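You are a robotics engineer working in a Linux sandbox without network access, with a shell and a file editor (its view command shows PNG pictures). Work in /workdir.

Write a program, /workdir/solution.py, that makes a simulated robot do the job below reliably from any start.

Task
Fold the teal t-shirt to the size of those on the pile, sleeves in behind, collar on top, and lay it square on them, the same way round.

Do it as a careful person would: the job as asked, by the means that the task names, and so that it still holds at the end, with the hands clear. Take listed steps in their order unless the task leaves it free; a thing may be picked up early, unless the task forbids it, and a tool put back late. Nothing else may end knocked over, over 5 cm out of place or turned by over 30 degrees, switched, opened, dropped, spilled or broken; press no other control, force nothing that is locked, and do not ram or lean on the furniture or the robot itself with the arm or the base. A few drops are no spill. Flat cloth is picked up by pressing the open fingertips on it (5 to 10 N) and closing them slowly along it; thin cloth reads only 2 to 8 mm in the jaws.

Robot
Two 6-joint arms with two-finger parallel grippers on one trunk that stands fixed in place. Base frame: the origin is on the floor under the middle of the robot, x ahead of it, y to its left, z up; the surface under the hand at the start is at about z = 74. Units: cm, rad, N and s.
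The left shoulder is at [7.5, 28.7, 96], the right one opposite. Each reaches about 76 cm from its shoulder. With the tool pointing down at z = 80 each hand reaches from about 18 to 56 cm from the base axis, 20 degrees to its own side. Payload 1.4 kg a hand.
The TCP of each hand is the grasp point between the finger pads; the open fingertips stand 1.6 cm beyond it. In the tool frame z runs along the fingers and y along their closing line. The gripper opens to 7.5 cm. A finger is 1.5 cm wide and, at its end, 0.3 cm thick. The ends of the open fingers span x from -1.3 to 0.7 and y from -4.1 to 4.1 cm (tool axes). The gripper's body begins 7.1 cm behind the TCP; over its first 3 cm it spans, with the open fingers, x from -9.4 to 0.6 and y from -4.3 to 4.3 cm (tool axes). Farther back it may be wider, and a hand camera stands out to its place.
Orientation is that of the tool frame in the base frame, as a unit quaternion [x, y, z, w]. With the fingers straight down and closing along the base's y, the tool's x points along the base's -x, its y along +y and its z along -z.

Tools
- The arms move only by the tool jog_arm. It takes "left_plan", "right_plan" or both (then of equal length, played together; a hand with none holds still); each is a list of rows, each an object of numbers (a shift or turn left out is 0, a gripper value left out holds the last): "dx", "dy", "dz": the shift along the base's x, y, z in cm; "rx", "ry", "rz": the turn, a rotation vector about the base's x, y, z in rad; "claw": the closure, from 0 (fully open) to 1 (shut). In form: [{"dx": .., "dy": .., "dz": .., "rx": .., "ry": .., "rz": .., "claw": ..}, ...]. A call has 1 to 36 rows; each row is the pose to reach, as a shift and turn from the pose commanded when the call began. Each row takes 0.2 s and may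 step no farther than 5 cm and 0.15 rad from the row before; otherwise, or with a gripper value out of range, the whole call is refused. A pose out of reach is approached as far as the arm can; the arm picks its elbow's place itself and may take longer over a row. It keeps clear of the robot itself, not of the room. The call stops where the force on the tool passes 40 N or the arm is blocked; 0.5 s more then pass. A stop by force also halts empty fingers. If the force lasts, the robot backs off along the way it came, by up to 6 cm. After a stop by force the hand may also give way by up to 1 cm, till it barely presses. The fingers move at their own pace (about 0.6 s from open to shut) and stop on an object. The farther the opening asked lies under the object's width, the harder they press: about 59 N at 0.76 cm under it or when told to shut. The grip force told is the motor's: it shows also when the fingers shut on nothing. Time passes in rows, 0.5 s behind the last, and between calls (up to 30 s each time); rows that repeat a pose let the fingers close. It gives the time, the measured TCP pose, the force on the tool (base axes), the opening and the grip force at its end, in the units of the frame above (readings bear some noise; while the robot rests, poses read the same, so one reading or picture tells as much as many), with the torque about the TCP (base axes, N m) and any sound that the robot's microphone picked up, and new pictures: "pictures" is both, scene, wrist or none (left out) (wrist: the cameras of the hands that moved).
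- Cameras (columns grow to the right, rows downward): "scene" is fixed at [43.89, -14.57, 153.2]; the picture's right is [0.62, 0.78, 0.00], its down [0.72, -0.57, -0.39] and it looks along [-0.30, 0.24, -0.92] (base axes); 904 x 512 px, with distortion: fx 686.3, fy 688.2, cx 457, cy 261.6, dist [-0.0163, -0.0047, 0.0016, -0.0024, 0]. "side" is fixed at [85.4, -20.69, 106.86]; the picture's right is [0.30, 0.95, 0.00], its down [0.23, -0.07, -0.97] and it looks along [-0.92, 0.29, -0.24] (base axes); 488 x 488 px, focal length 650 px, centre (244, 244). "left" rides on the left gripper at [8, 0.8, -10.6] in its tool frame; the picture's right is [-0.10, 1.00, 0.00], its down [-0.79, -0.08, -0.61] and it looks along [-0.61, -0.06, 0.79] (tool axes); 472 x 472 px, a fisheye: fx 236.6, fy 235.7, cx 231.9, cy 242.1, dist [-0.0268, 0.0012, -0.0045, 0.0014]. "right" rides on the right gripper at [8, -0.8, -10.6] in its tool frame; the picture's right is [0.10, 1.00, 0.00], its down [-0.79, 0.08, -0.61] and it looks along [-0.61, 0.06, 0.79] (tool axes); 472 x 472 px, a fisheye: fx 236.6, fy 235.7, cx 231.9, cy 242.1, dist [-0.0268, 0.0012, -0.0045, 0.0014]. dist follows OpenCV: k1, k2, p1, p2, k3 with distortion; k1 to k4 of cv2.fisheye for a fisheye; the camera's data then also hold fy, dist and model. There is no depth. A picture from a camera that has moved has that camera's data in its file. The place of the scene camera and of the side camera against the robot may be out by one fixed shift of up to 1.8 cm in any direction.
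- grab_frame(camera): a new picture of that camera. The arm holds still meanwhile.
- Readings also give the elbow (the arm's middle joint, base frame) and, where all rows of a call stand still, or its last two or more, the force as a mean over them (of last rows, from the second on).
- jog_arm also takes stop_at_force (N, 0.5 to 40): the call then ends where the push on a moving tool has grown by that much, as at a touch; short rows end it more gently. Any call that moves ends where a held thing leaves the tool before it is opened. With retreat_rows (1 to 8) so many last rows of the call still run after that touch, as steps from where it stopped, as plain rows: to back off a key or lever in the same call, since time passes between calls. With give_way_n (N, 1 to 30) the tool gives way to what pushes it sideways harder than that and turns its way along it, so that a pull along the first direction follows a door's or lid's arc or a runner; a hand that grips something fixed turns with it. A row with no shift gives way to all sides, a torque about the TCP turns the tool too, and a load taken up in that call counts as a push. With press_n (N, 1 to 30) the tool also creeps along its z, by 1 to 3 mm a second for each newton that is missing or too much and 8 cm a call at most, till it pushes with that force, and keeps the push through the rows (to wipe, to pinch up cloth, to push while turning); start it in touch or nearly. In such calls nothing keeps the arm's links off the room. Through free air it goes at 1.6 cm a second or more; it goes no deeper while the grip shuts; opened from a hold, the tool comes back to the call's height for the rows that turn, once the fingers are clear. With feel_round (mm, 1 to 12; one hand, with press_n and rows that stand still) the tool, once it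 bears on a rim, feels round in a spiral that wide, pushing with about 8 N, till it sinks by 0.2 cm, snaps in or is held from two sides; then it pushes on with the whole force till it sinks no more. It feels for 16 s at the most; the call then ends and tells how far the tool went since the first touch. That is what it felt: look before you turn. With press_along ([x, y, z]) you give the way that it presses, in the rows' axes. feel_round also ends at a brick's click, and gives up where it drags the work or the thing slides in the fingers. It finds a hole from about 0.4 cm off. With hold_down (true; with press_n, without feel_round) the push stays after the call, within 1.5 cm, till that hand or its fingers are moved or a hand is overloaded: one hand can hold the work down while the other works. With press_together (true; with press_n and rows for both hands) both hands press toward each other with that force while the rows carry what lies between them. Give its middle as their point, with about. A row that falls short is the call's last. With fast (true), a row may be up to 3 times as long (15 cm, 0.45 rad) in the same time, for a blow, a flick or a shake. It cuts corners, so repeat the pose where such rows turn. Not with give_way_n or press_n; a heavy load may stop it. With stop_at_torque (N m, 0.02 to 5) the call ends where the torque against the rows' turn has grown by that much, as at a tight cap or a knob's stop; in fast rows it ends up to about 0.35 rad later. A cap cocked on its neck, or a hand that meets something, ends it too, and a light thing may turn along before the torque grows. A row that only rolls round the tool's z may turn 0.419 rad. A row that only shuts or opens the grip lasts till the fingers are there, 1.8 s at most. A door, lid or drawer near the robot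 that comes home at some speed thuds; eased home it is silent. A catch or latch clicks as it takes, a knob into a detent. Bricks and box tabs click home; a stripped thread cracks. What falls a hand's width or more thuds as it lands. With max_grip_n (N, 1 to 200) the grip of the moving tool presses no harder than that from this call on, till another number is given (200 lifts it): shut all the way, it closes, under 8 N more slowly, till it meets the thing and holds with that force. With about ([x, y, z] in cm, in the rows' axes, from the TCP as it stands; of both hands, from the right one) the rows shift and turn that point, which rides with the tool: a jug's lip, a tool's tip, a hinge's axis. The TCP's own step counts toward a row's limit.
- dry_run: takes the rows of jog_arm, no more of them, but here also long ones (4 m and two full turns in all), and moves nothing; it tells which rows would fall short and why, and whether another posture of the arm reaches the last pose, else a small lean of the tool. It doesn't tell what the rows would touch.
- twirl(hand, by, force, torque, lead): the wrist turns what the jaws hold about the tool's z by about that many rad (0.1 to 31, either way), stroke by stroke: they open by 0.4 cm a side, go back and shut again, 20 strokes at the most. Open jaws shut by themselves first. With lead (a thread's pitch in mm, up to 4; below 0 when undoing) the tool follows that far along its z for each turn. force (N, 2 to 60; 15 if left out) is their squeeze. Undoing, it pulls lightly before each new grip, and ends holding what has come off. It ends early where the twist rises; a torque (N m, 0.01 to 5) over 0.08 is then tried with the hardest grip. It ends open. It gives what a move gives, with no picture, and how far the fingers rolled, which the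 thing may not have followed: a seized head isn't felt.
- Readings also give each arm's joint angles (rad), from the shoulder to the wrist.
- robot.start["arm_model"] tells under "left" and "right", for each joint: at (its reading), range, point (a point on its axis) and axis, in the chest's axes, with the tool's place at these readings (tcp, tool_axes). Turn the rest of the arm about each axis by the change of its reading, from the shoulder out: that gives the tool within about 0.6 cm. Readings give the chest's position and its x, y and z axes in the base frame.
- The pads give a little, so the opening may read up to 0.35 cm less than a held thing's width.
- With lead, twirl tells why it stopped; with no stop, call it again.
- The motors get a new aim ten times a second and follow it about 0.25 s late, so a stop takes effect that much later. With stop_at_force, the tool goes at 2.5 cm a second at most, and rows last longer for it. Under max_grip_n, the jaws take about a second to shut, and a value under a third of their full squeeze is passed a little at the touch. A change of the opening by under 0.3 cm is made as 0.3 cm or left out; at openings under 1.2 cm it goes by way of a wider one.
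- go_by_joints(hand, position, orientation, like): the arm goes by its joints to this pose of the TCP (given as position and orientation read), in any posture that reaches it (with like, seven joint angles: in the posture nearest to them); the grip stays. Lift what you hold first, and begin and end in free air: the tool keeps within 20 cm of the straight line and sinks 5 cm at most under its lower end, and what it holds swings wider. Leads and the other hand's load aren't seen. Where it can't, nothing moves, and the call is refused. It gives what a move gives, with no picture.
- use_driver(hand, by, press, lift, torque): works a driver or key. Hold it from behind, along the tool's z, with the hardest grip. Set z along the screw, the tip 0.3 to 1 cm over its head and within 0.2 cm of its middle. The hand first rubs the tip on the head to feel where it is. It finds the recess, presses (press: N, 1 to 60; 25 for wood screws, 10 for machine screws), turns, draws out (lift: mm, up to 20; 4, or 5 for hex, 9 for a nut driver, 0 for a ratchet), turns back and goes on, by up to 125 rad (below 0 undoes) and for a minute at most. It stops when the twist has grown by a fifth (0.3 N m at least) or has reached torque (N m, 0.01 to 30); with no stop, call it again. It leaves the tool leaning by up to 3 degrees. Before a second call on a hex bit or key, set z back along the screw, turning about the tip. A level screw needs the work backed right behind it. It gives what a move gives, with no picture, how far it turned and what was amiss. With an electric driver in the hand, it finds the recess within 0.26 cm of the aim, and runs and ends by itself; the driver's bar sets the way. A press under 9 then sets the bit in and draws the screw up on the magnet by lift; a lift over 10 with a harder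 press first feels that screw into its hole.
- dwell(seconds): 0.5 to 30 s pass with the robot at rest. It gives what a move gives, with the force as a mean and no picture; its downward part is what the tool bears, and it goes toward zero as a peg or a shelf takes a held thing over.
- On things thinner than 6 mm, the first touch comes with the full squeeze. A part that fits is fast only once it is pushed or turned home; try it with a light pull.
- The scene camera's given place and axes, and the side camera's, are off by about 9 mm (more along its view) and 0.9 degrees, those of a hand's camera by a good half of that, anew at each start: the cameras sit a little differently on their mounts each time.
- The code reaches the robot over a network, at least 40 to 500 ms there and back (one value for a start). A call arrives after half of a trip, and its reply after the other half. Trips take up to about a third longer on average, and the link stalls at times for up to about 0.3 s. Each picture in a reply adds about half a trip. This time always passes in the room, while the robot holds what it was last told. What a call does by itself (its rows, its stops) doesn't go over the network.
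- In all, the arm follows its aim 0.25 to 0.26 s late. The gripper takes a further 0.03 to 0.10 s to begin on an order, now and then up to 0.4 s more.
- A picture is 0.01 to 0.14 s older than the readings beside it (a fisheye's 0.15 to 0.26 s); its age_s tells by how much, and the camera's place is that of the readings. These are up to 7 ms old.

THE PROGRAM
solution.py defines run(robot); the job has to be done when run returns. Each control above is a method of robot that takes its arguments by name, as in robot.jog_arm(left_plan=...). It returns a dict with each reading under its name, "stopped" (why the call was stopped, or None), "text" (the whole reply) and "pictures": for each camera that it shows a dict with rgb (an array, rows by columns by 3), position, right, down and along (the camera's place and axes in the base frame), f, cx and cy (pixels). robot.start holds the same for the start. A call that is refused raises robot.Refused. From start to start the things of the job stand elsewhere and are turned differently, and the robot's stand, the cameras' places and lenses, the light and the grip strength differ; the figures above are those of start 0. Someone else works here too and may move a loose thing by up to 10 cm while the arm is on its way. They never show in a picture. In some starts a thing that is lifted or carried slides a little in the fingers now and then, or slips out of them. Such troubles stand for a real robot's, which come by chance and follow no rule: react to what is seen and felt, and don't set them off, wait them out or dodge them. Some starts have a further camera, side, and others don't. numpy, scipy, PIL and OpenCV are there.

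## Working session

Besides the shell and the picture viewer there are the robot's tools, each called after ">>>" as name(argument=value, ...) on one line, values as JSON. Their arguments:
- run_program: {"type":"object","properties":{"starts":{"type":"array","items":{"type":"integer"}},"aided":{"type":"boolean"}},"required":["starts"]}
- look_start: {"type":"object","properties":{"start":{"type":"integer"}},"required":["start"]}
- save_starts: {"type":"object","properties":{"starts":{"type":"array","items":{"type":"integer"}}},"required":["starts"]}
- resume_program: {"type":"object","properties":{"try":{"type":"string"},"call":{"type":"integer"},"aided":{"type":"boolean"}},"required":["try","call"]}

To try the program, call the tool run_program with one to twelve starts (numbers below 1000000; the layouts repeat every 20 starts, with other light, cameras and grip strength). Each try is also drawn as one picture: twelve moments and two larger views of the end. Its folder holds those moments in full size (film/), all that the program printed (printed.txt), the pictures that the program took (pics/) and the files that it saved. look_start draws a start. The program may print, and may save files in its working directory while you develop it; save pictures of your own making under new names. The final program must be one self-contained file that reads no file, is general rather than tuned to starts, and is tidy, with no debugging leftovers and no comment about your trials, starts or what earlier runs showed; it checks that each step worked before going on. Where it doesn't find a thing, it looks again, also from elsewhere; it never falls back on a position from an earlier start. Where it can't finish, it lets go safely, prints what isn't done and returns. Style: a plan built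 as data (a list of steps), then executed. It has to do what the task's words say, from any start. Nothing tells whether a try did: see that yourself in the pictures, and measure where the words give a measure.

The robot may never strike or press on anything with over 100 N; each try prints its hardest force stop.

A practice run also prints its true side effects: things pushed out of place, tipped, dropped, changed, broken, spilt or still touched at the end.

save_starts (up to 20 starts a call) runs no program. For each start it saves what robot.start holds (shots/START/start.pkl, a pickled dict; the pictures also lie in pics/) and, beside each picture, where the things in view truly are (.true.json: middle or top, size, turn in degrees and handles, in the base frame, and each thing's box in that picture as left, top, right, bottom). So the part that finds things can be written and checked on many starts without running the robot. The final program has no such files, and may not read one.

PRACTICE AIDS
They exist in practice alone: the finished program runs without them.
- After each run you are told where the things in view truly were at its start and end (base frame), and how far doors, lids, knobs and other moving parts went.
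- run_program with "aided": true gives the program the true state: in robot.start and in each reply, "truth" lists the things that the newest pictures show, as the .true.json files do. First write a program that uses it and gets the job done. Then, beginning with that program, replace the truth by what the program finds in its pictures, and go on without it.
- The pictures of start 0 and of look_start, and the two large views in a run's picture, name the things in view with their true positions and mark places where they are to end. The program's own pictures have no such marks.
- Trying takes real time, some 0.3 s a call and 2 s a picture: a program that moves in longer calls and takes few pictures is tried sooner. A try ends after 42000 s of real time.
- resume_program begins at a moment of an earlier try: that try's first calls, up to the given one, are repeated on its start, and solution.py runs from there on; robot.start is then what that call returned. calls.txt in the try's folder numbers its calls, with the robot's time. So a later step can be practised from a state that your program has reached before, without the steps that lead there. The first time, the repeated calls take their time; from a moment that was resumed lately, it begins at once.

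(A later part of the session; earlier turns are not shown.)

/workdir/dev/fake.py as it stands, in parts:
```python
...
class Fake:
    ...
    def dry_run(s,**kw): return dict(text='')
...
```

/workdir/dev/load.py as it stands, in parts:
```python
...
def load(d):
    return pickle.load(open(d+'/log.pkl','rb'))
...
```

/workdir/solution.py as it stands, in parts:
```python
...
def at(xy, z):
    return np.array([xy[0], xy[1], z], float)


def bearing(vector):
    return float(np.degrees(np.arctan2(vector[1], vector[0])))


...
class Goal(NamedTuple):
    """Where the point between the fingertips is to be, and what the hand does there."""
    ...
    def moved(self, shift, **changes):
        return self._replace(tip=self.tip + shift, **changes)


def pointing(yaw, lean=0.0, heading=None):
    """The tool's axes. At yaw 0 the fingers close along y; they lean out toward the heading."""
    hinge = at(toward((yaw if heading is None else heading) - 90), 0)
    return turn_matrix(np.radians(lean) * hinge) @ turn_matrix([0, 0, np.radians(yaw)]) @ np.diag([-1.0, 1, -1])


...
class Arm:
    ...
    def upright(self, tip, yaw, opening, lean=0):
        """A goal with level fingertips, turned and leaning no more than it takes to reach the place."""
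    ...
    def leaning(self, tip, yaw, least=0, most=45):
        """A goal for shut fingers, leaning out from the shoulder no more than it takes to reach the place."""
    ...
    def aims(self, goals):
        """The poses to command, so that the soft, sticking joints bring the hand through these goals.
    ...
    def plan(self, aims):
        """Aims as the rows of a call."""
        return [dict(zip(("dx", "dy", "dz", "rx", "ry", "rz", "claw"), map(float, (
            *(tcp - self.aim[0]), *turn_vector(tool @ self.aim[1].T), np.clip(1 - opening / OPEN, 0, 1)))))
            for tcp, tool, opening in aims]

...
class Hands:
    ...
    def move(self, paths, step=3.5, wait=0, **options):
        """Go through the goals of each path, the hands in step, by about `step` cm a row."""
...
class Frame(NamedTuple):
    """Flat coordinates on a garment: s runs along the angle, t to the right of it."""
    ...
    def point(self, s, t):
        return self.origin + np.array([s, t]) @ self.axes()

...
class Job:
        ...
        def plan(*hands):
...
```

```bash
cd /workdir && for d in runs/013_start*; do echo == $d; grep -E "# (RES|handy|dry|short)" $d/log.txt | cut -c1-260; done
```

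```text
== runs/013_start1203
  # RES {'tag2': 'first', 'want': [[48.6, -38.27], -32.42], 'seen': [[48.54, -38.31], -33.26], 'true': [[[48.0, -37.9], -32.0], [[47.8, -37.1], -34.0]]}
  # handy {'best': [29.21, [[41.97, -23.72], 1.74], [16, 40, 35]]}
  # dry {'text': 'every row is in reach'}
  # RES {'tag2': 'out', 'want': [[41.97, -23.72], 1.74], 'seen': [[42.82, -23.23], -0.84], 'true': [[[42.7, -23.8], -1.0], [[43.3, -24.1], -4.0]]}
  # dry {'text': 'every row is in reach'}
== runs/013_start1239
  # RES {'tag2': 'first', 'want': [[40.46, -39.74], -21.33], 'seen': [[40.36, -39.71], -21.68], 'true': [[[40.2, -39.7], -22.0], [[40.0, -38.9], -24.0]]}
  # handy {'best': [19.75, [[39.14, -27.77], 3.32], [12, 15, 25]]}
  # dry {'text': 'every row is in reach'}
  # RES {'tag2': 'out', 'want': [[39.14, -27.77], 3.32], 'seen': [[37.65, -29.66], 18.5], 'true': [[[37.7, -29.7], 16.0], [[37.8, -28.8], 12.0]]}
  # dry {'text': 'every row is in reach'}
  # RES {'tag2': 'back', 'want': [[40.36, -39.71], -21.68], 'seen': [[37.47, -38.42], -15.65], 'true': [[[37.3, -38.2], -15.0], [[37.2, -38.1], -19.0]]}
== runs/013_start1251
  # RES {'tag2': 'first', 'want': [[50.41, -50.32], 5.03], 'seen': [[50.44, -50.0], 3.94], 'true': [[[50.4, -49.9], 3.0], [[50.5, -49.5], 1.0]]}
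  # handy {'best': [26.0, [[42.32, -31.72], 23.94], [20, 10, 20]]}
== runs/013_start1268
  # RES {'tag2': 'first', 'want': [[38.47, -49.65], -12.58], 'seen': [[38.78, -48.92], -13.56], 'true': [[[38.4, -49.8], -15.0], [[38.2, -49.6], -17.0]]}
  # handy {'best': [22.75, [[37.82, -34.95], 21.44], [14, 0, 35]]}
  # dry {'text': 'every row is in reach'}
  # RES {'tag2': 'out', 'want': [[37.82, -34.95], 21.44], 'seen': [[37.82, -35.63], 24.51], 'true': [[[38.0, -36.2], 22.0], [[38.1, -36.0], 15.0]]}
  # dry {'text': 'every row is in reach'}
  # RES {'tag2': 'back', 'want': [[38.78, -48.92], -13.56], 'seen': [[39.29, -48.21], -19.07], 'true': [[[39.0, -49.2], -19.0], [[38.8, -48.2], -21.0]]}
== runs/013_start1286
  # RES {'tag2': 'first', 'want': [[45.15, -47.24], -3.66], 'seen': [[44.8, -47.04], -4.17], 'true': [[[44.9, -46.7], -5.0], [[44.7, -46.8], -8.0]]}
  # handy {'best': [22.0, [[40.98, -33.57], 25.83], [14, 5, 30]]}
  # dry {'text': 'every row is in reach'}
  # RES {'tag2': 'out', 'want': [[40.98, -33.57], 25.83], 'seen': [[40.06, -37.29], 42.42], 'true': [[[39.9, -37.4], 41.0], [[40.2, -37.5], 37.0]]}
  # dry {'text': 'every row is in reach'}
  # RES {'tag2': 'back', 'want': [[44.8, -47.04], -4.17], 'seen': [[43.05, -46.33], -3.08], 'true': [[[43.3, -46.1], -4.0], [[43.8, -46.7], -7.0]]}
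== runs/013_start1300
  # RES {'tag2': 'first', 'want': [[45.63, -39.34], -11.34], 'seen': [[45.54, -39.17], -10.87], 'true': [[[45.3, -38.8], -12.0], [[45.1, -38.8], -14.0]]}
  # handy {'best': [19.5, [[40.64, -28.22], 9.13], [12, 25, 20]]}
  # dry {'text': 'every row is in reach'}
  # RES {'tag2': 'out', 'want': [[40.64, -28.22], 9.13], 'seen': [[40.28, -28.6], 14.25], 'true': [[[40.2, -29.0], 14.0], [[40.9, -28.3], 11.0]]}
  # dry {'text': 'every row is in reach'}
  # RES {'tag2': 'back', 'want': [[45.54, -39.17], -10.87], 'seen': [[42.26, -37.48], -12.81], 'true': [[[42.2, -37.1], -14.0], [[42.7, -37.4], -14.0]]}
== runs/013_start1333
  # RES {'tag2': 'first', 'want': [[45.33, -40.67], 0.47], 'seen': [[45.47, -40.52], 0.31], 'true': [[[45.6, -40.3], -1.0], [[45.4, -40.1], -3.0]]}
  # handy {'best': [16.0, [[41.99, -31.14], 20.31], [10, 10, 20]]}
  # dry {'text': 'every row is in reach'}
  # RES {'tag2': 'out', 'want': [[41.99, -31.14], 20.31], 'seen': [[41.82, -33.28], 26.92], 'true': [[[41.8, -33.3], 26.0], [[42.2, -33.6], 23.0]]}
  # dry {'text': 'every row is in reach'}
  # RES {'tag2': 'back', 'want': [[45.47, -40.52], 0.31], 'seen': [[43.15, -39.65], 2.37], 'true': [[[43.6, -39.4], 2.0], [[44.0, -39.7], -1.0]]}
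== runs/013_start1352
  # RES {'tag2': 'first', 'want': [[38.34, -40.04], -13.02], 'seen': [[38.1, -39.68], -14.04], 'true': [[[38.1, -39.6], -14.0], [[38.0, -39.4], -16.0]]}
  # handy {'best': [15.5, [[37.94, -29.68], 5.96], [10, 5, 20]]}
  # dry {'text': 'every row is in reach'}
  # RES {'tag2': 'out', 'want': [[37.94, -29.68], 5.96], 'seen': [[38.25, -30.13], 7.63], 'true': [[[38.1, -30.0], 7.0], [[38.3, -30.0], 1.0]]}
  # dry {'text': 'every row is in reach'}
  # RES {'tag2': 'back', 'want': [[38.1, -39.68], -14.04], 'seen': [[37.54, -39.19], -15.5], 'true': [[[37.6, -38.7], -14.0], [[37.4, -38.9], -17.0]]}
== runs/013_start1377
  # RES {'tag2': 'first', 'want': [[40.63, -47.76], 17.99], 'seen': [[40.53, -47.81], 18.24], 'true': [[[40.4, -47.6], 16.0], [[40.2, -46.8], 14.0]]}
  # handy {'best': [14.54, [[37.33, -34.18], 18.24], [14, -5, 0]]}
  # dry {'text': 'every row is in reach'}
  # RES {'tag2': 'out', 'want': [[37.33, -34.18], 18.24], 'seen': [[34.84, -41.19], 61.5], 'true': [[[34.5, -41.6], 58.0], [[34.2, -41.6], 53.0]]}
  # dry {'text': "right hand would fall short: row 2, 3, 4, 5, 6, 7, 8, 9 (row 2: the arm would meet the robot's body; short by 6.8 cm and 0.035 rad; another posture of the arm reaches the last pose)"}
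== runs/013_start1381
  # RES {'tag2': 'first', 'want': [[38.08, -45.86], 13.29], 'seen': [[37.79, -45.85], 13.8], 'true': [[[37.7, -45.8], 11.0], [[37.7, -44.8], 9.0]]}
  # handy {'best': [15.07, [[36.86, -31.88], 13.8], [14, -10, 0]]}
  # dry {'text': 'every row is in reach'}
  # RES {'tag2': 'out', 'want': [[36.86, -31.88], 13.8], 'seen': [[33.27, -39.08], 53.5], 'true': [[[33.1, -39.4], 51.0], [[32.8, -39.6], 48.0]]}
  # dry {'text': "right hand would fall short: row 2, 3, 4, 5, 6, 7, 8, 9 (row 2: the arm would meet the robot's body; short by 9.0 cm and 0.052 rad; another posture of the arm reaches the last pose)"}
  # short {'text': ["right hand out of reach, approached as far as the arm can: row 24 (row 24: the arm would meet the robot's body; short by 3.3 cm and 0.035 rad)"]}
  # short {'text': ['right hand out of reach, approached as far as the arm can: row 15 (row 15: joint 4 at its end (1 is at the shoulder); short by 1.8 cm and 0.14 rad)']}
== runs/013_start1402
  # RES {'tag2': 'first', 'want': [[42.64, -40.96], 6.17], 'seen': [[42.22, -40.82], 5.6], 'true': [[[42.2, -40.6], 6.0], [[42.2, -39.9], 3.0]]}
  # handy {'best': [12.31, [[39.74, -33.22], 20.6], [8, 5, 15]]}
  # dry {'text': 'every row is in reach'}
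  # RES {'tag2': 'out', 'want': [[39.74, -33.22], 20.6], 'seen': [[39.28, -34.9], 32.33], 'true': [[[39.3, -35.0], 31.0], [[39.3, -35.4], 27.0]]}
  # dry {'text': 'every row is in reach'}
  # RES {'tag2': 'back', 'want': [[42.22, -40.82], 5.6], 'seen': [[41.15, -40.33], 7.22], 'true': [[[41.1, -40.2], 7.0], [[41.4, -39.9], 3.0]]}
== runs/013_start1430
  # RES {'tag2': 'first', 'want': [[45.45, -41.03], 17.14], 'seen': [[45.35, -40.89], 17.82], 'true': [[[45.3, -40.6], 16.0], [[45.2, -39.9], 14.0]]}
  # handy {'best': [11.0, [[41.62, -33.82], 27.82], [8, 5, 10]]}
  # dry {'text': 'every row is in reach'}
  # RES {'tag2': 'out', 'want': [[41.62, -33.82], 27.82], 'seen': [[42.97, -35.8], 29.64], 'true': [[[42.8, -35.8], 29.0], [[43.5, -36.3], 20.0]]}
  # dry {'text': 'every row is in reach'}
  # RES {'tag2': 'back', 'want': [[45.35, -40.89], 17.82], 'seen': [[44.78, -40.72], 16.54], 'true': [[[44.8, -40.3], 16.0], [[45.4, -39.4], 13.0]]}
```

```bash
cd /workdir && cat > dev/y1.py <<'E'
import pickle,glob,re,collections
X={};D={}
for f in glob.glob('runs/013_*/dry.pkl'):
    for e in pickle.load(open(f,'rb')):
        if e[0]=='x': X[e[1]]=e[2:]
        else: D[e[1:4]]=e[4]
def fb(t):
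    n=[int(x) for x in re.findall(r'fall short: row (\d+)',t)]
    return min(n) if n else 99
Rs=sorted({k[1] for k in D})
print(' '*22,*[f'{r[0]},{r[1]},{r[2]}'.rjust(10) for r in Rs])
for a in sorted(X):
    print(str(a).ljust(17),str(X[a][0]).rjust(4),*[('/'.join(str(21-fb(D[a,b,y])) if fb(D[a,b,y])<99 else 'ok' for y in(-4,-10))).rjust(10) for b in Rs])
print(list(D.values())[0][:600]); print(list(X.values())[0])
E
python dev/y1.py
```

```text
                        -20,0,-20 -20,15,-20      0,0,0     0,15,0    0,15,90    20,0,20   20,15,20   20,15,90    45,0,45   45,15,45    70,0,70   70,15,70
(-120, 0, -120)     33      ok/ok      ok/ok      19/ok      10/10      ok/ok      19/19      10/10      ok/ok      19/19      10/10      19/19      10/ok
(-120, 15, -120)    33      11/11      11/11      12/12      11/11      ok/ok      ok/ok      11/11      ok/ok      19/ok      11/11      19/ok      11/11
(-120, 30, -120)    22      19/15      16/16      19/17      14/13      18/ok      18/17      14/13      10/ok      10/ok      14/13      11/10      14/13
(-90, 0, -90)       33      ok/ok      12/12      19/10      12/12      11/11      19/19      12/12      ok/ok      19/19      12/12      19/19      12/12
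(-90, 15, -90)      33      11/11      11/10      12/12      11/11      ok/ok      ok/ok      12/11      ok/ok      19/ok      12/11      ok/ok      11/10
(-90, 30, -90)      21      11/11      12/12      ok/ok      13/13      ok/ok      ok/ok      13/13      ok/ok      ok/ok      13/12      ok/ok      12/12
(-75, 0, -75)       33      19/ok      13/13      19/19      13/14      13/13      19/19      14/14      ok/ok      19/19      14/14      19/10      13/13
(-75, 15, -75)      33      11/11      11/10      12/12      11/11      ok/ok      ok/ok      12/11      ok/ok      ok/ok      12/11      ok/ok      11/10
(-75, 30, -75)      21      10/10      11/11      ok/ok      11/11      ok/ok      ok/ok      12/12      ok/ok      ok/ok      11/11      ok/ok      11/10
(-60, 0, -60)       33      20/20      19/19      20/20      19/19      19/19      20/20      19/19      19/19      20/20      19/19      20/19      20/20
(-60, 15, -60)      33      11/11      10/10      11/11      11/11      ok/ok      ok/ok      12/11      ok/ok      ok/ok      12/11      ok/ok      11/10
(-60, 30, -60)      24      ok/ok      10/ok      ok/ok      10/10      ok/ok      ok/ok      10/10      ok/ok      ok/ok      10/10      ok/ok      ok/ok
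(-45, 0, -45)       33      19/10      16/16      19/15      16/16      15/15      19/19      16/16      10/10      19/19      16/16      19/13      15/15
(-45, 15, -45)      33      11/11      10/10      11/11      11/11      ok/ok      ok/ok      11/11      ok/ok      ok/ok      11/11      ok/ok      11/10
(-45, 30, -45)      27      10/10      11/11      ok/ok      ok/ok      ok/ok      ok/ok      ok/ok      ok/ok      ok/ok      ok/ok      ok/ok      ok/ok
(-30, 0, -30)       33      19/19      16/16      19/19      17/17      15/15      19/15      17/17      11/11      19/14      17/17      19/14      16/16
(-30, 15, -30)      33      11/11      10/10      11/11      11/10      ok/ok      ok/ok      11/11      ok/ok      19/ok      11/11      ok/ok      10/10
(-30, 30, -30)      29      19/19      19/19      19/19      19/19      19/19      19/19      19/19      19/19      19/19      19/19      19/19      19/19
(-15, 0, -15)       33      19/19      16/16      19/19      16/16      15/15      19/19      16/17      10/10      19/15      16/16      19/14      16/16
(-15, 15, -15)      33      19/19      19/19      19/19      19/19      19/19      19/19      19/19      19/19      19/19      19/19      19/19      19/19
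(-15, 30, -15)      31      19/19      19/19      19/19      19/19      19/19      19/19      19/19      19/19      19/19      19/19      19/19      19/19
(30, 0, 30)        -65      20/19      19/19      20/19      19/19      19/19      20/19      19/19      19/19      19/19      19/19      19/19      19/19
(30, 15, 30)        33      10/10      11/11      11/11      11/11      ok/ok      19/ok      11/12      ok/ok      19/ok      11/11      ok/ok      11/11
(30, 30, 30)        33      19/19      19/19      19/19      19/19      19/19      19/19      19/19      19/19      19/19      19/19      19/19      19/19
right hand would fall short: row 10, 11 (row 10: the arm would meet the other arm; short by 0.8 cm and 0.0 rad; another posture of the arm reaches the last pose)
(33, 'left hand would fall short: row 1, 2, 3, 4, 5, 7, 8, 9, 10, 11, 12, 13, 14 (row 1: the arm would meet the other arm; sho')
```

```bash
cd /workdir; for d in runs/012_*; do echo "$d $(grep -c turn_over $d/log.txt) $(grep -E '# (chosen|lies)' $d/log.txt | cut -c1-150 | tr '\n' ' ') $(tail -1 $d/log.txt | cut -c1-100)"; done; cat dev/seq.py dev/x3.py dev/maps.py dev/final.py dev/load.py dev/lg.sh
```

```text
runs/012_start1003 9   # chosen {'choice': [[[-25, 0, -25], [0, 32, -80], 1.0, 2.0], [[70, 30, 62], [0, 30, 95], 1.3, 1.0]]}  <run_path>.OutOfReach: the arms would be in each other's way
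runs/012_start1029 13   # chosen {'choice': [[[-25, 0, -25], [0, 32, -80], 1.0, 2.0], [[58, 28, 55], [0, 30, 95], 1.3, 1.0]]}  <run_path>.OutOfReach: the arms would be in each other's way
runs/012_start1047 7   # chosen {'choice': [[[-25, 0, -25], [0, 32, -80], 1.0, 2.0], [[58, 28, 55], [0, 30, 95], 1.3, 1.0]]}  <run_path>.OutOfReach: the arms would be in each other's way
runs/012_start1072 13   # chosen {'choice': [[[-25, 0, -25], [0, 32, -80], 1.0, 2.0], [[58, 28, 55], [0, 30, 95], 1.3, 1.0]]}  <run_path>.OutOfReach: the arms would be in each other's way
runs/012_start1091 8   # chosen {'choice': [[[-25, 0, -25], [0, 32, -80], 1.0, 2.0], [[58, 28, 55], [0, 30, 95], 1.3, 1.0]]}   # chosen {'choice': [[[34.61, -29.87], 6.41], [-45, -45], [-45, -45]]}  <run_path>.Trouble: a move was cut short (out of reach)
runs/012_start1114 13   # chosen {'choice': [[[-25, 0, -25], [0, 32, -80], 1.0, 2.0], [[58, 28, 55], [0, 30, 95], 1.3, 1.0]]}  <run_path>.OutOfReach: the arms would be in each other's way
runs/012_start1126 13   # chosen {'choice': [[[-25, 0, -25], [0, 32, -80], 1.0, 2.0], [[58, 28, 55], [0, 30, 95], 1.3, 1.0]]}  <run_path>.OutOfReach: the arms would be in each other's way
runs/012_start1156 1  <run_path>.OutOfReach: the arms would be in each other's way
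runs/012_start1179 13   # chosen {'choice': [[[-25, 0, -25], [0, 32, -80], 1.0, 2.0], [[58, 28, 55], [0, 30, 95], 1.3, 1.0]]}  <run_path>.OutOfReach: the arms would be in each other's way
runs/012_start1181 7   # chosen {'choice': [[[-25, 0, -25], [0, 32, -80], 1.0, 2.0], [[58, 28, 55], [0, 30, 95], 1.3, 1.0]]}  <run_path>.OutOfReach: the arms would be in each other's way
runs/012_start964 14   # chosen {'choice': [[[-25, 0, -25], [0, 32, -80], 1.0, 2.0], [[58, 28, 55], [0, 30, 95], 1.3, 1.0]]}   # chosen {'choice': [[[27.25, -21.43], 15.0], [-45, -45], [-75, -55]]}   # lies {'box': [[35.15, -19.31], 3.0], 'length': 22.79, 'width': 22.25, 'home': [[38.73, -41.13], 15.0], 'misfit': 24.62}   # lies {'box': [[37.93, -38.18], -0.0], 'length': 22.64, 'width': 26.14, 'home': [[38.73, -41.13], 15.0], 'misfit': 7.1}  68 grab_frame drag_onto_pile/look_at_packet/look_at_shirt/survey/view t=None real=2466 stop=None
runs/012_start982 6   # chosen {'choice': [[[-25, 0, -25], [0, 32, -80], 1.0, 2.0], [[58, 28, 55], [0, 30, 95], 1.3, 1.0]]}   # chosen {'choice': [[[28.98, -36.79], 7.81], [-45, -45], [-75, -55]]}  <run_path>.Trouble: a move was cut short (out of reach)
exec(open('dev/load.py').read())
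# seq.py run_start from_call to_call cols H [cams]: raw pictures in order
L=load('runs/'+sys.argv[1]); a,b,cols,H=map(int,sys.argv[2:6]); cams=sys.argv[6].split(',') if len(sys.argv)>6 else ('scene','left','right'); ims=[]
for e in L:
    if 'n' in e and a<=e['n']<=b:
        for c,p in (e['reply'].get('pictures') or {}).items():
            if c not in cams: continue
            im=np.ascontiguousarray(p['rgb'][...,::-1]); im=np.uint8((im/255.)**0.8*255)
            if c=='scene':
                m=tealness(cv2.blur(p['rgb'],(5,5)))>1.5; r,q=np.nonzero(m); h=min(im.shape[:2]); 
                x=int(np.clip((np.median(q) if len(q) else 0)-h/2,0,im.shape[1]-h)); im=im[:h,x:x+h]
            else: im=im[20:340,76:396]
            im=cv2.resize(im,(H,H),interpolation=cv2.INTER_AREA if H<im.shape[0] else cv2.INTER_CUBIC); cv2.putText(im,f"{e['n']} {c}",(3,14),0,0.5,(0,255,255),1); ims.append(im)
sheet(ims,cols,'view/s.jpg')
exec(open('dev/load.py').read())
L=load('runs/'+sys.argv[1]); ims=[]; B=list(map(float,(sys.argv[3] if len(sys.argv)>3 else '15,70,-35,35,4.3').split(',')))
for i,e in enumerate(L):
    if e['kind']=='view' and i>2 and (len(sys.argv)<3 or sys.argv[2] in e['where']):
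        im=ortho(mkview(e),float(sys.argv[4]) if len(sys.argv)>4 else 74.8,B); t=thing(L[i-1].get('reply',{}).get('truth'))
        if t:
            for p in t['own_corners']+[t['neck']]: dot(im,B,p,r=2)
        cv2.putText(im,f"{L[i-1].get('n')} {e['name'][0]} "+e['where'].split('/')[0],(30,18),0,0.5,(255,0,0),2); ims.append(im)
sheet(ims,min(len(ims),5),'view/m.jpg')
exec(open('dev/load.py').read())
# maps.py out run where cols [B,z] : last survey view of that step for each start
out,run,where,cols=sys.argv[1],sys.argv[2],sys.argv[3],int(sys.argv[4]); ims=[]
a=list(map(float,(sys.argv[5] if len(sys.argv)>5 else '20,64,-26,29,7,74.6').split(','))); B=a[:5]
for d in sorted(glob.glob(f'runs/{run}_*'),key=lambda d:int(d.split('start')[-1])):
    if not os.path.exists(d+'/log.pkl'): continue
    L=load(d); I=[i for i,e in enumerate(L) if e['kind']=='view' and where in e['where'] and 'survey' in e['where'] and 'look_at_pile' not in e['where']]
    if not I: continue
    e=L[I[0]]; im=ortho(mkview(e),a[5],B); t=thing(L[I[0]-1]['reply'].get('truth'))
    if t:
        for p in t['own_corners']+[t['neck']]: dot(im,B,p,r=2)
    cv2.putText(im,d.split('start')[-1],(30,18),0,0.6,(255,0,0),2); ims.append(im)
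sheet(ims,cols,out)
exec(open('dev/load.py').read())
# final.py out run cols : last view of each start over the pile, in the pile's frame
out,run,cols=sys.argv[1],sys.argv[2],int(sys.argv[3]); ims=[]
for d in sorted(glob.glob(f'runs/{run}_*'),key=lambda d:int(d.split('start')[-1])):
    if not os.path.exists(d+'/log.pkl'): continue
    L=load(d); I=[i for i,e in enumerate(L) if e['kind']=='view' and 'pile' in e['where'] and 'survey' in e['where'] and 'look_at_pile' not in e['where']]
    if not I: continue
    e=L[I[-1]]; tr=L[I[-1]-1]['reply'].get('truth'); y=thing(tr,'yellow t'); t=thing(tr)
    if not y: continue
    c=np.round(y['centre'][:2]); B=[c[0]-20,c[0]+20,c[1]-17,c[1]+17,9]
    im=ortho(mkview(e),79.5,B); F=Frame(np.array(y['centre'][:2]),y['yaw']+90)
    line(im,B,[F.point(a*11.45,b*9.45) for a,b in((1,1),(1,-1),(-1,-1),(-1,1))])
    txt=''
    if t:
        for p in t['own_corners']+[t['neck']]: dot(im,B,p,r=2)
        line(im,B,t['corners'],(0,0,255)); txt=f" top {t['top_z']}"
    cv2.putText(im,d.split('start')[-1]+txt,(30,18),0,0.6,(255,0,0),2); ims.append(im)
sheet(ims,cols,out)
import sys,pickle,glob,time,os,json
sys.path.insert(0,'dev')
exec(''.join(open(f).read() for f in sorted(glob.glob('src/[a-e]_*.py'))))
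np.set_printoptions(precision=1,suppress=True,linewidth=200)
def ortho(v,z,B):
    import geo
    cam=dict(rgb=v.rgb,position=v.place,right=v.axes[0],down=v.axes[1],along=v.axes[2],f=v.focal[0],fy=v.focal[1],cx=v.centre[0],cy=v.centre[1],dist=v.dist,model='fisheye')
    im=geo.ortho(cam,*B,z=z); im=np.clip((im/255.)**0.8*255*1.1,0,255).astype(np.uint8)
    return geo.grid(im,*B,step=10)
def dot(im,B,p,c=(0,255,255),r=3): cv2.circle(im,(int((B[3]-p[1])*B[4]),int((B[1]-p[0])*B[4])),r,c,-1)
def line(im,B,P,c=(255,0,0),closed=True): cv2.polylines(im,[np.int32([[(B[3]-p[1])*B[4],(B[1]-p[0])*B[4]] for p in P])],closed,c,1)
def sheet(ims,cols,out):
    ims=list(ims)
    while len(ims)%cols: ims.append(np.zeros_like(ims[0]))
    cv2.imwrite(out,np.vstack([np.hstack(ims[i:i+cols]) for i in range(0,len(ims),cols)]),[1,87])
def thing(truth,name='teal'):
    return next((t for t in truth or [] if name in t['name']),None)
import solution as _S
def load(d):
    return pickle.load(open(d+'/log.pkl','rb'))
def mkview(e):
    v=View.__new__(View); v.__dict__.update(e['data']); return v
# lg.sh run_start tailcount
grep -v '^ *File\|^    \|^Trace\|variant' /workdir/runs/$1/log.txt | sed 's/real=[0-9]* //; s/stop=None//; s#/move/jog##; s/jog_arm //; s/grab_frame/GF/' | tail -$2 | cut -c1-${3:-260}
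```

```bash
cd /workdir && grep -n "turn_over" runs/012_start964/log.txt | cut -c1-210; python dev/seq.py 012_start964 38 60 6 300; cp view/s.jpg view/s1.jpg; python dev/x3.py 012_start964 "" 15,60,-55,20,4 75.5
```

```text
1:  # variant {'arch': 1.5, 'open': 3.5, 'brush': 3.5, 'y': -17.5, 'hem': [-2.2, 5.8, 3.7], 'sh': [2, 1, 0.7], 'out': 28, 'back': 2, 'cuff': [1.0, -1.0], 'grab': 1.5, 'loss': 1.3, 'farlean': 25, 'edges': [9.8, 
73:34 jog_arm turn_over/look_at_pile/survey/move/jog t=73.3 real=1280 stop=None | l n=9 p=[33.0, 36.04, 94.53] F=[-3.1, -0.3, -0.8] w=7.48 g=0.1 | r n=9 p=[33.87, -37.27, 100.31] F=[-2.6, 1.0, -1.2] w=7.44 g=0.
75:35 grab_frame turn_over/look_at_pile/survey/view t=None real=1283 stop=None
78:36 dry_run turn_over/first_possible/can_do t=None real=1286 stop=None
81:37 jog_arm turn_over/pinch/move/jog t=77.7 real=1293 stop=None | l n=12 p=[26.2, 4.13, 82.23] F=[-1.8, 2.8, 0.8] w=4.96 g=0.1 | r n=12 p=[40.8, 2.63, 82.03] F=[-5.4, -4.5, 0.0] w=4.96 g=0.1
83:38 grab_frame turn_over/pinch/view t=None real=1295 stop=None
85:39 grab_frame turn_over/pinch/view t=None real=1297 stop=None
87:40 jog_arm turn_over/pinch/move/jog t=81.6 real=1334 stop=None | l n=9 p=[26.27, 3.1, 76.55] F=[-1.5, 1.8, 17.1] w=4.96 g=0.0 | r n=9 p=[41.45, 3.71, 76.12] F=[-0.1, -0.1, 8.9] w=4.96 g=0.0
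90:41 jog_arm turn_over/pinch/move/jog t=83.6 real=1386 stop=None | l n=2 p=[27.43, 1.77, 76.65] F=[0.1, 1.0, 15.0] w=0.64 g=37.2 | r n=2 p=[40.88, 4.16, 76.16] F=[-0.6, -0.8, 7.1] w=0.56 g=56.9
93:42 jog_arm turn_over/move/jog t=90.1 real=1572 stop=None | l n=28 p=[48.43, -8.1, 99.81] F=[-4.3, 2.8, -2.1] w=0.6 g=35.5 | r n=28 p=[51.93, -21.56, 99.6] F=[-5.2, 0.9, -2.9] w=0.48 g=57.2
95:43 jog_arm turn_over/move/jog t=93.8 real=1656 stop=None | l n=12 p=[27.6, -15.07, 78.75] F=[-2.6, 2.1, 1.6] w=0.6 g=35.1 | r n=12 p=[31.18, -27.49, 78.46] F=[2.9, 2.0, -1.3] w=0.48 g=57.0
97:44 jog_arm turn_over/move/jog t=96.5 real=1718 stop=None | l n=7 p=[24.88, -14.8, 87.13] F=[0.0, -1.1, -1.0] w=3.52 g=0.0 | r n=7 p=[29.53, -28.9, 87.15] F=[0.4, -0.4, -1.8] w=3.52 g=0.1
99:45 jog_arm turn_over/look_at_packet/look_at_shirt/survey/move/jog t=100.6 real=1731 stop=None | l n=14 p=[32.69, 35.94, 94.52] F=[-1.8, -0.3, -1.2] w=7.52 g=0.0 | r n=14 p=[31.96, -31.01, 101.89] F=[0.4, 0.0
101:46 grab_frame turn_over/look_at_packet/look_at_shirt/survey/view t=None real=1733 stop=None
```

View /workdir/view/s1.jpg

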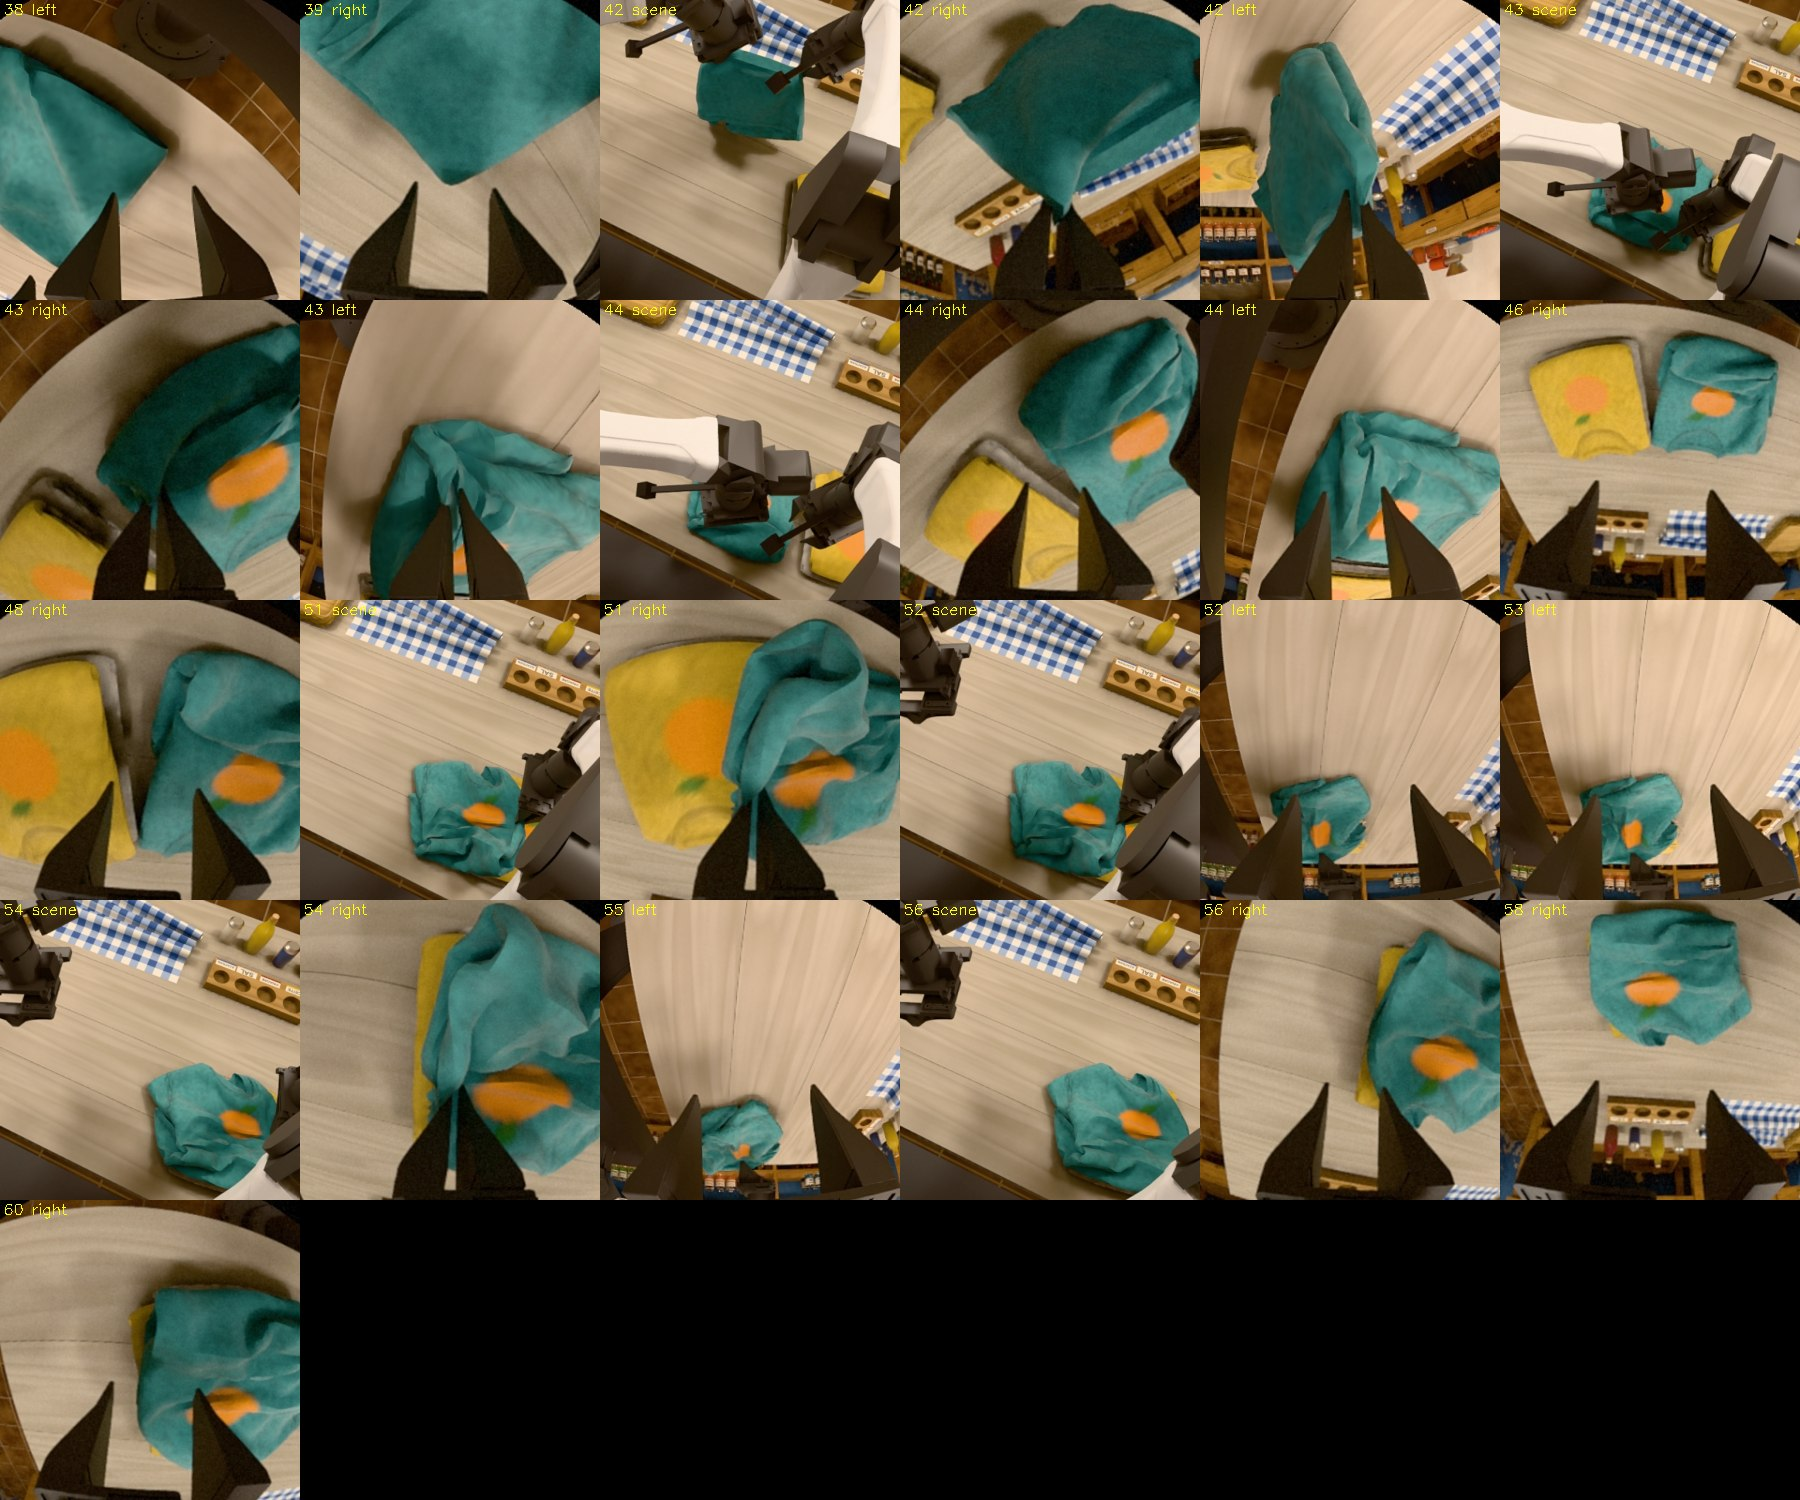

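View /workdir/view/m.jpg

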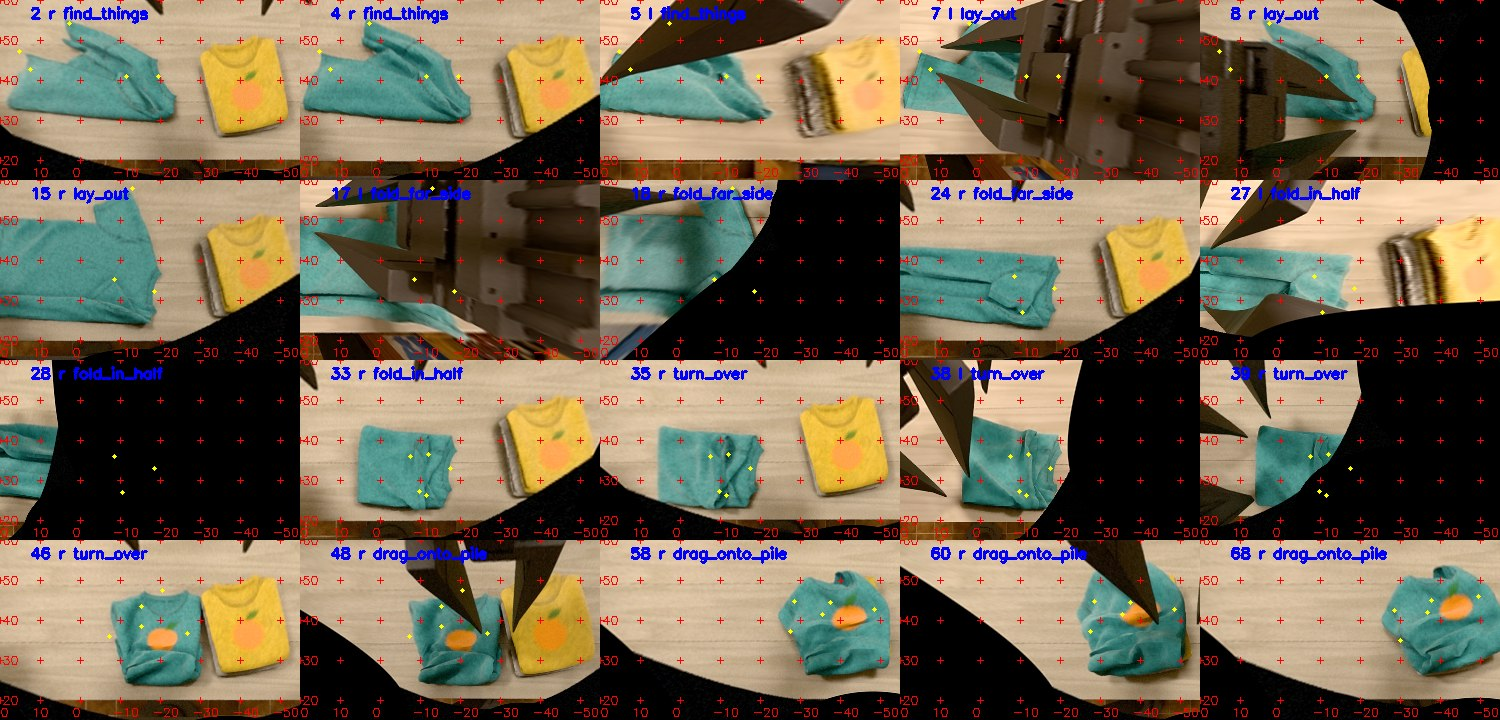

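```bash
cd /workdir
cat > dev/e8.py <<'E'

import os,pickle,itertools
def rows(H,h,goals): return H[h].plan(H[h].aims(goals)[0])
def bad(t):
    out={}
    for h,r,why in re.findall(r'(left|right) hand would fall short: row ([\d, ]+)\(row \d+: ([^;]*)',t): out[h]=([int(x) for x in re.findall(r'\d+',r)],why)
    return out
def _run(robot):
    k=int(os.getcwd().split('start')[-1])//20%12; job=Job(robot); H=job.hands; L,R=H['left'],H['right']; out=[]
    def dry(key,f):
        try: l,r=f()
        except OutOfReach as e: out.append((key,{'reach':([0],str(e))})); return
        try: out.append((key,bad(robot.dry_run(left_plan=rows(H,'left',l),right_plan=rows(H,'right',r))['text'])))
        except robot.Refused as e: out.append((key,{'refused':([0],str(e))}))
    H.move({'left':[Goal(np.array([30,18,88.]),pointing(0,0),4.5)],'right':[Goal(np.array([44,-4,88.]),pointing(40,15),4.5)]},step=4.5)
    for y,a,al,b in list(itertools.product((4,9,14),(70,45,20,0,-20,-45,-90,-135),(-12,0,12,24),(0,20,45,70,90,135)))[k::12]:
        def f():
            gl=Goal(np.array([27.5,y,74.3]),pointing(a,al,-45),4.5); gr=[R.upright(np.array([27.5+d,y,74.3]),b,4.5) for d in range(18,9,-1)]
            return [gl.moved([0,8,8]),gl.moved([0,0,6])]+[gl]*9,[gr[0].moved([0,-8,8]),gr[0].moved([0,0,6])]+gr
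        dry(('pinch',y,a,al,b),f)
    H.move({'left':[Goal(np.array([40,-12,96.]),pointing(-45,40),0)],'right':[Goal(np.array([44,-34,96.]),pointing(-30,15),0)]},step=4.5)
    for y,th,a,al,b,bl in list(itertools.product((-16,-21,-26),(0,20),(-110,-85,-65,-45,-20),(0,45),(-90,-65,-45,-20,10),(0,20)))[k::12]:
        def f():
            F=Frame(np.array([28.,y]),th); S=range(10,-7,-2)
            return ([L.leaning(at(F.point(s,0),80.5),th+a,least=al,most=70) for s in S],[Goal(at(F.point(s,14),80.5),pointing(th+b,bl,th),0) for s in S])
        dry(('land',y,th,a,al,b,bl),f)
    for y,th,a,b,bl in list(itertools.product((-16,-21,-26),(0,20),(-85,-65,-45,-20),(-65,-45,-20,10),(0,45)))[k::12]:
        def f():
            F=Frame(np.array([50.,y]),th); S=range(-6,13,2); l=[]
            for s in S:
                p=at(F.point(s,0),102)
                try: l.append(L.leaning(p,th+a,most=90))
                except OutOfReach: l.append(Goal(p,pointing(th+a,85,bearing(p-L.points[0])),0))
            return l,[R.leaning(at(F.point(s,14),102),th+b,least=bl,most=85) for s in S]
        dry(('hang',y,th,a,b,bl),f)
    pickle.dump(out,open('dry.pkl','wb'))
E
cat src/[a-e]_*.py dev/variants.py dev/harness.py dev/e8.py > solution.py; cat dev/fake.py | head -70; python dev/fake.py 1200 600
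```

```text
# kinematic stand-in: canned flat shapes, no physics; only to catch coding errors
import sys,pickle,os,copy; sys.path.insert(0,'/workdir'); import numpy as np, cv2
import solution as S
from scipy.spatial.transform import Rotation
num=int(sys.argv[1]); start=pickle.load(open(f'/workdir/shots/4/start.pkl','rb'))
d=f'/tmp/fake_start{num}'; os.makedirs(d,exist_ok=True); os.chdir(d); open('log.txt','w')
def poly(P): return np.int32([[(x+20)*4,(y+100)*4] for x,y in P])
F=S.Frame(np.array([36.,-18]),90); PF=S.Frame(np.array([27.,-40]),10)
def fr(P,F=F): return [F.point(*p) for p in P]
STATES=[[(33.5,19),(42,18),(47,16.5),(44.5,5),(49,2),(51,7),(56.5,7),(52,-5),(44,-15),(36,-22),(32,-22),(30.5,-19)],
 fr([(-1.5,-5.2),(0,0),(-1.5,5.2),(2.1,13.4),(8,26),(15.5,21.5),(16,16.7),(41.1,16.5),(41.1,-9),(0.7,-9.3)]),
 fr([(-1.5,-5.2),(0,0),(-1.5,5.2),(0.7,9.4),(41.1,9),(41.1,-9),(0.7,-9.3)]),
 fr([(-1.5,-5.2),(0,0),(-1.5,5.2),(0.7,9.4),(21.5,9),(21.5,-9),(0.7,-9.3)]),
 fr([(0,-9),(0,9),(21,9),(23,5),(22,0),(23,-5),(21,-9)],S.Frame(PF.point(-2,-22),14)),
 fr([(0,-9),(0,9),(21,9),(23,5),(22,0),(23,-5),(21,-9)],S.Frame(PF.point(2,1),4)),
 fr([(0,-9),(0,9),(21,9),(23,5),(22,0),(23,-5),(21,-9)],PF)]
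class Fake:
    class Refused(Exception): pass
    def __init__(s):
        s.start=copy.deepcopy(start); s.arms={h:S.Arm(h,start) for h in S.HANDS}; s.t=0; s.state=0
        s.cmd={h:(a.tcp,a.tool) for h,a in s.arms.items()}
        s.cam={h:start['pictures'][h] for h in S.HANDS}
        s.rel={h:((np.array(c['position'])-s.cmd[h][0])@s.cmd[h][1],np.array([c[n] for n in('right','down','along')])@s.cmd[h][1]) for h,c in s.cam.items()}
        s.start['pictures']={h:s.pic(h) for h in S.HANDS}
    def pic(s,h):
        a=s.arms[h]; c=dict(s.cam[h]); c['position']=a.tcp+a.tool@s.rel[h][0]; c['right'],c['down'],c['along']=s.rel[h][1]@a.tool.T
        m=np.zeros((800,600,3),np.uint8); m[:]=(120,70,30); m[160:640,160:480]=(200,180,150)
        cv2.fillPoly(m,[poly(fr([(0,-9),(0,9),(21.5,9),(21.5,-9)],PF))],(230,175,30)); cv2.circle(m,tuple(map(int,poly([PF.point(8,0)])[0])),15,(240,130,70),-1)
        cv2.fillPoly(m,[poly(STATES[min(s.state,6)])],(40,140,125))
        v=S.View.__new__(S.View); v.focal=np.array([c['f'],c['fy']]); v.centre=np.array([c['cx'],c['cy']]); v.dist=np.array(c['dist']); v.axes=np.array([c['right'],c['down'],c['along']])
        r=v.rays(np.stack(np.meshgrid(np.arange(472.),np.arange(472.)),-1)); k=(75-c['position'][2])/np.minimum(r[...,2],-1e-3)
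        c['rgb']=cv2.remap(m,np.float32((c['position'][0]+k*r[...,0]+20)*4),np.float32((c['position'][1]+k*r[...,1]+100)*4),1); return c
    def reply(s):
        r=dict(truth=[],time_s=round(s.t,1),stopped=None,text='',pictures={})
        for h,a in s.arms.items():
            r.update({h+'_position':a.tcp.round(2).tolist(),h+'_orientation':Rotation.from_matrix(a.tool).as_quat(),h+'_grip_width':a.opening,h+'_joint angles':np.insert(a.joints,2,0),h+'_wrist_force':[0,0,0],h+'_grasp_force':0})
        return r
    def grab_frame(s,camera): s.t+=0.3; r=s.reply(); r['pictures']={camera:s.pic(camera)} if camera in S.HANDS else {}; return r
    def dry_run(s,**kw): return dict(text='')
    def jog_arm(s,**kw):
        opened=False
        for h,a in s.arms.items():
            if h+'_plan' not in kw: continue
            assert 1<=len(kw[h+'_plan'])<=36
            p0,R0=s.cmd[h]; lp,lR=p0,R0
            for row in kw[h+'_plan']:
                p=p0+[row['dx'],row['dy'],row['dz']]; R=S.turn_matrix([row['rx'],row['ry'],row['rz']])@R0
                assert np.linalg.norm(p-lp)<=5 and np.linalg.norm(S.turn_vector(R@lR.T))<=0.15; lp,lR=p,R
                q,miss,_=a.solve(S.Goal(p+S.TIP*R[:,2],R,0),a.joints)
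                if miss>1.5: print('unreachable',h,p,miss)
                e=q-a.joints; a.joints=np.where(e>a.LAG_UP,q-a.LAG_UP,np.where(e<-a.LAG_DOWN,q+a.LAG_DOWN,a.joints))
                tip,tool=a.truly(a.joints)[:2]
                if tip[2]<74.2: a.joints=a.solve(S.Goal(S.at(tip,74.2),tool,0),a.joints)[0]
                w=max(0.3,7.5*(1-row['claw'])); opened|=a.opening<0.5 and w>0.5 and h=='right'; a.opening=w
            s.cmd[h]=(p,R); a.tcp,a.tool=a.forward(a.joints)[:2]; n=len(kw[h+'_plan'])
        s.state+=opened; s.t+=0.2*n+0.8
        return s.reply()
S.View.mount=lambda s:None
S.run(Fake()); print(open('log.txt').read()[-int(sys.argv[2]):])
 t=None real=19 stop=None
103 dry_run dry t=None real=20 stop=None
104 dry_run dry t=None real=20 stop=None
105 dry_run dry t=None real=20 stop=None
106 dry_run dry t=None real=20 stop=None
107 dry_run dry t=None real=21 stop=None
108 dry_run dry t=None real=21 stop=None
109 dry_run dry t=None real=21 stop=None
110 dry_run dry t=None real=22 stop=None
111 dry_run dry t=None real=22 stop=None
112 dry_run dry t=None real=22 stop=None
113 dry_run dry t=None real=23 stop=None
114 dry_run dry t=None real=23 stop=None
115 dry_run dry t=None real=24 stop=None
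116 dry_run dry t=None real=24 stop=None
```

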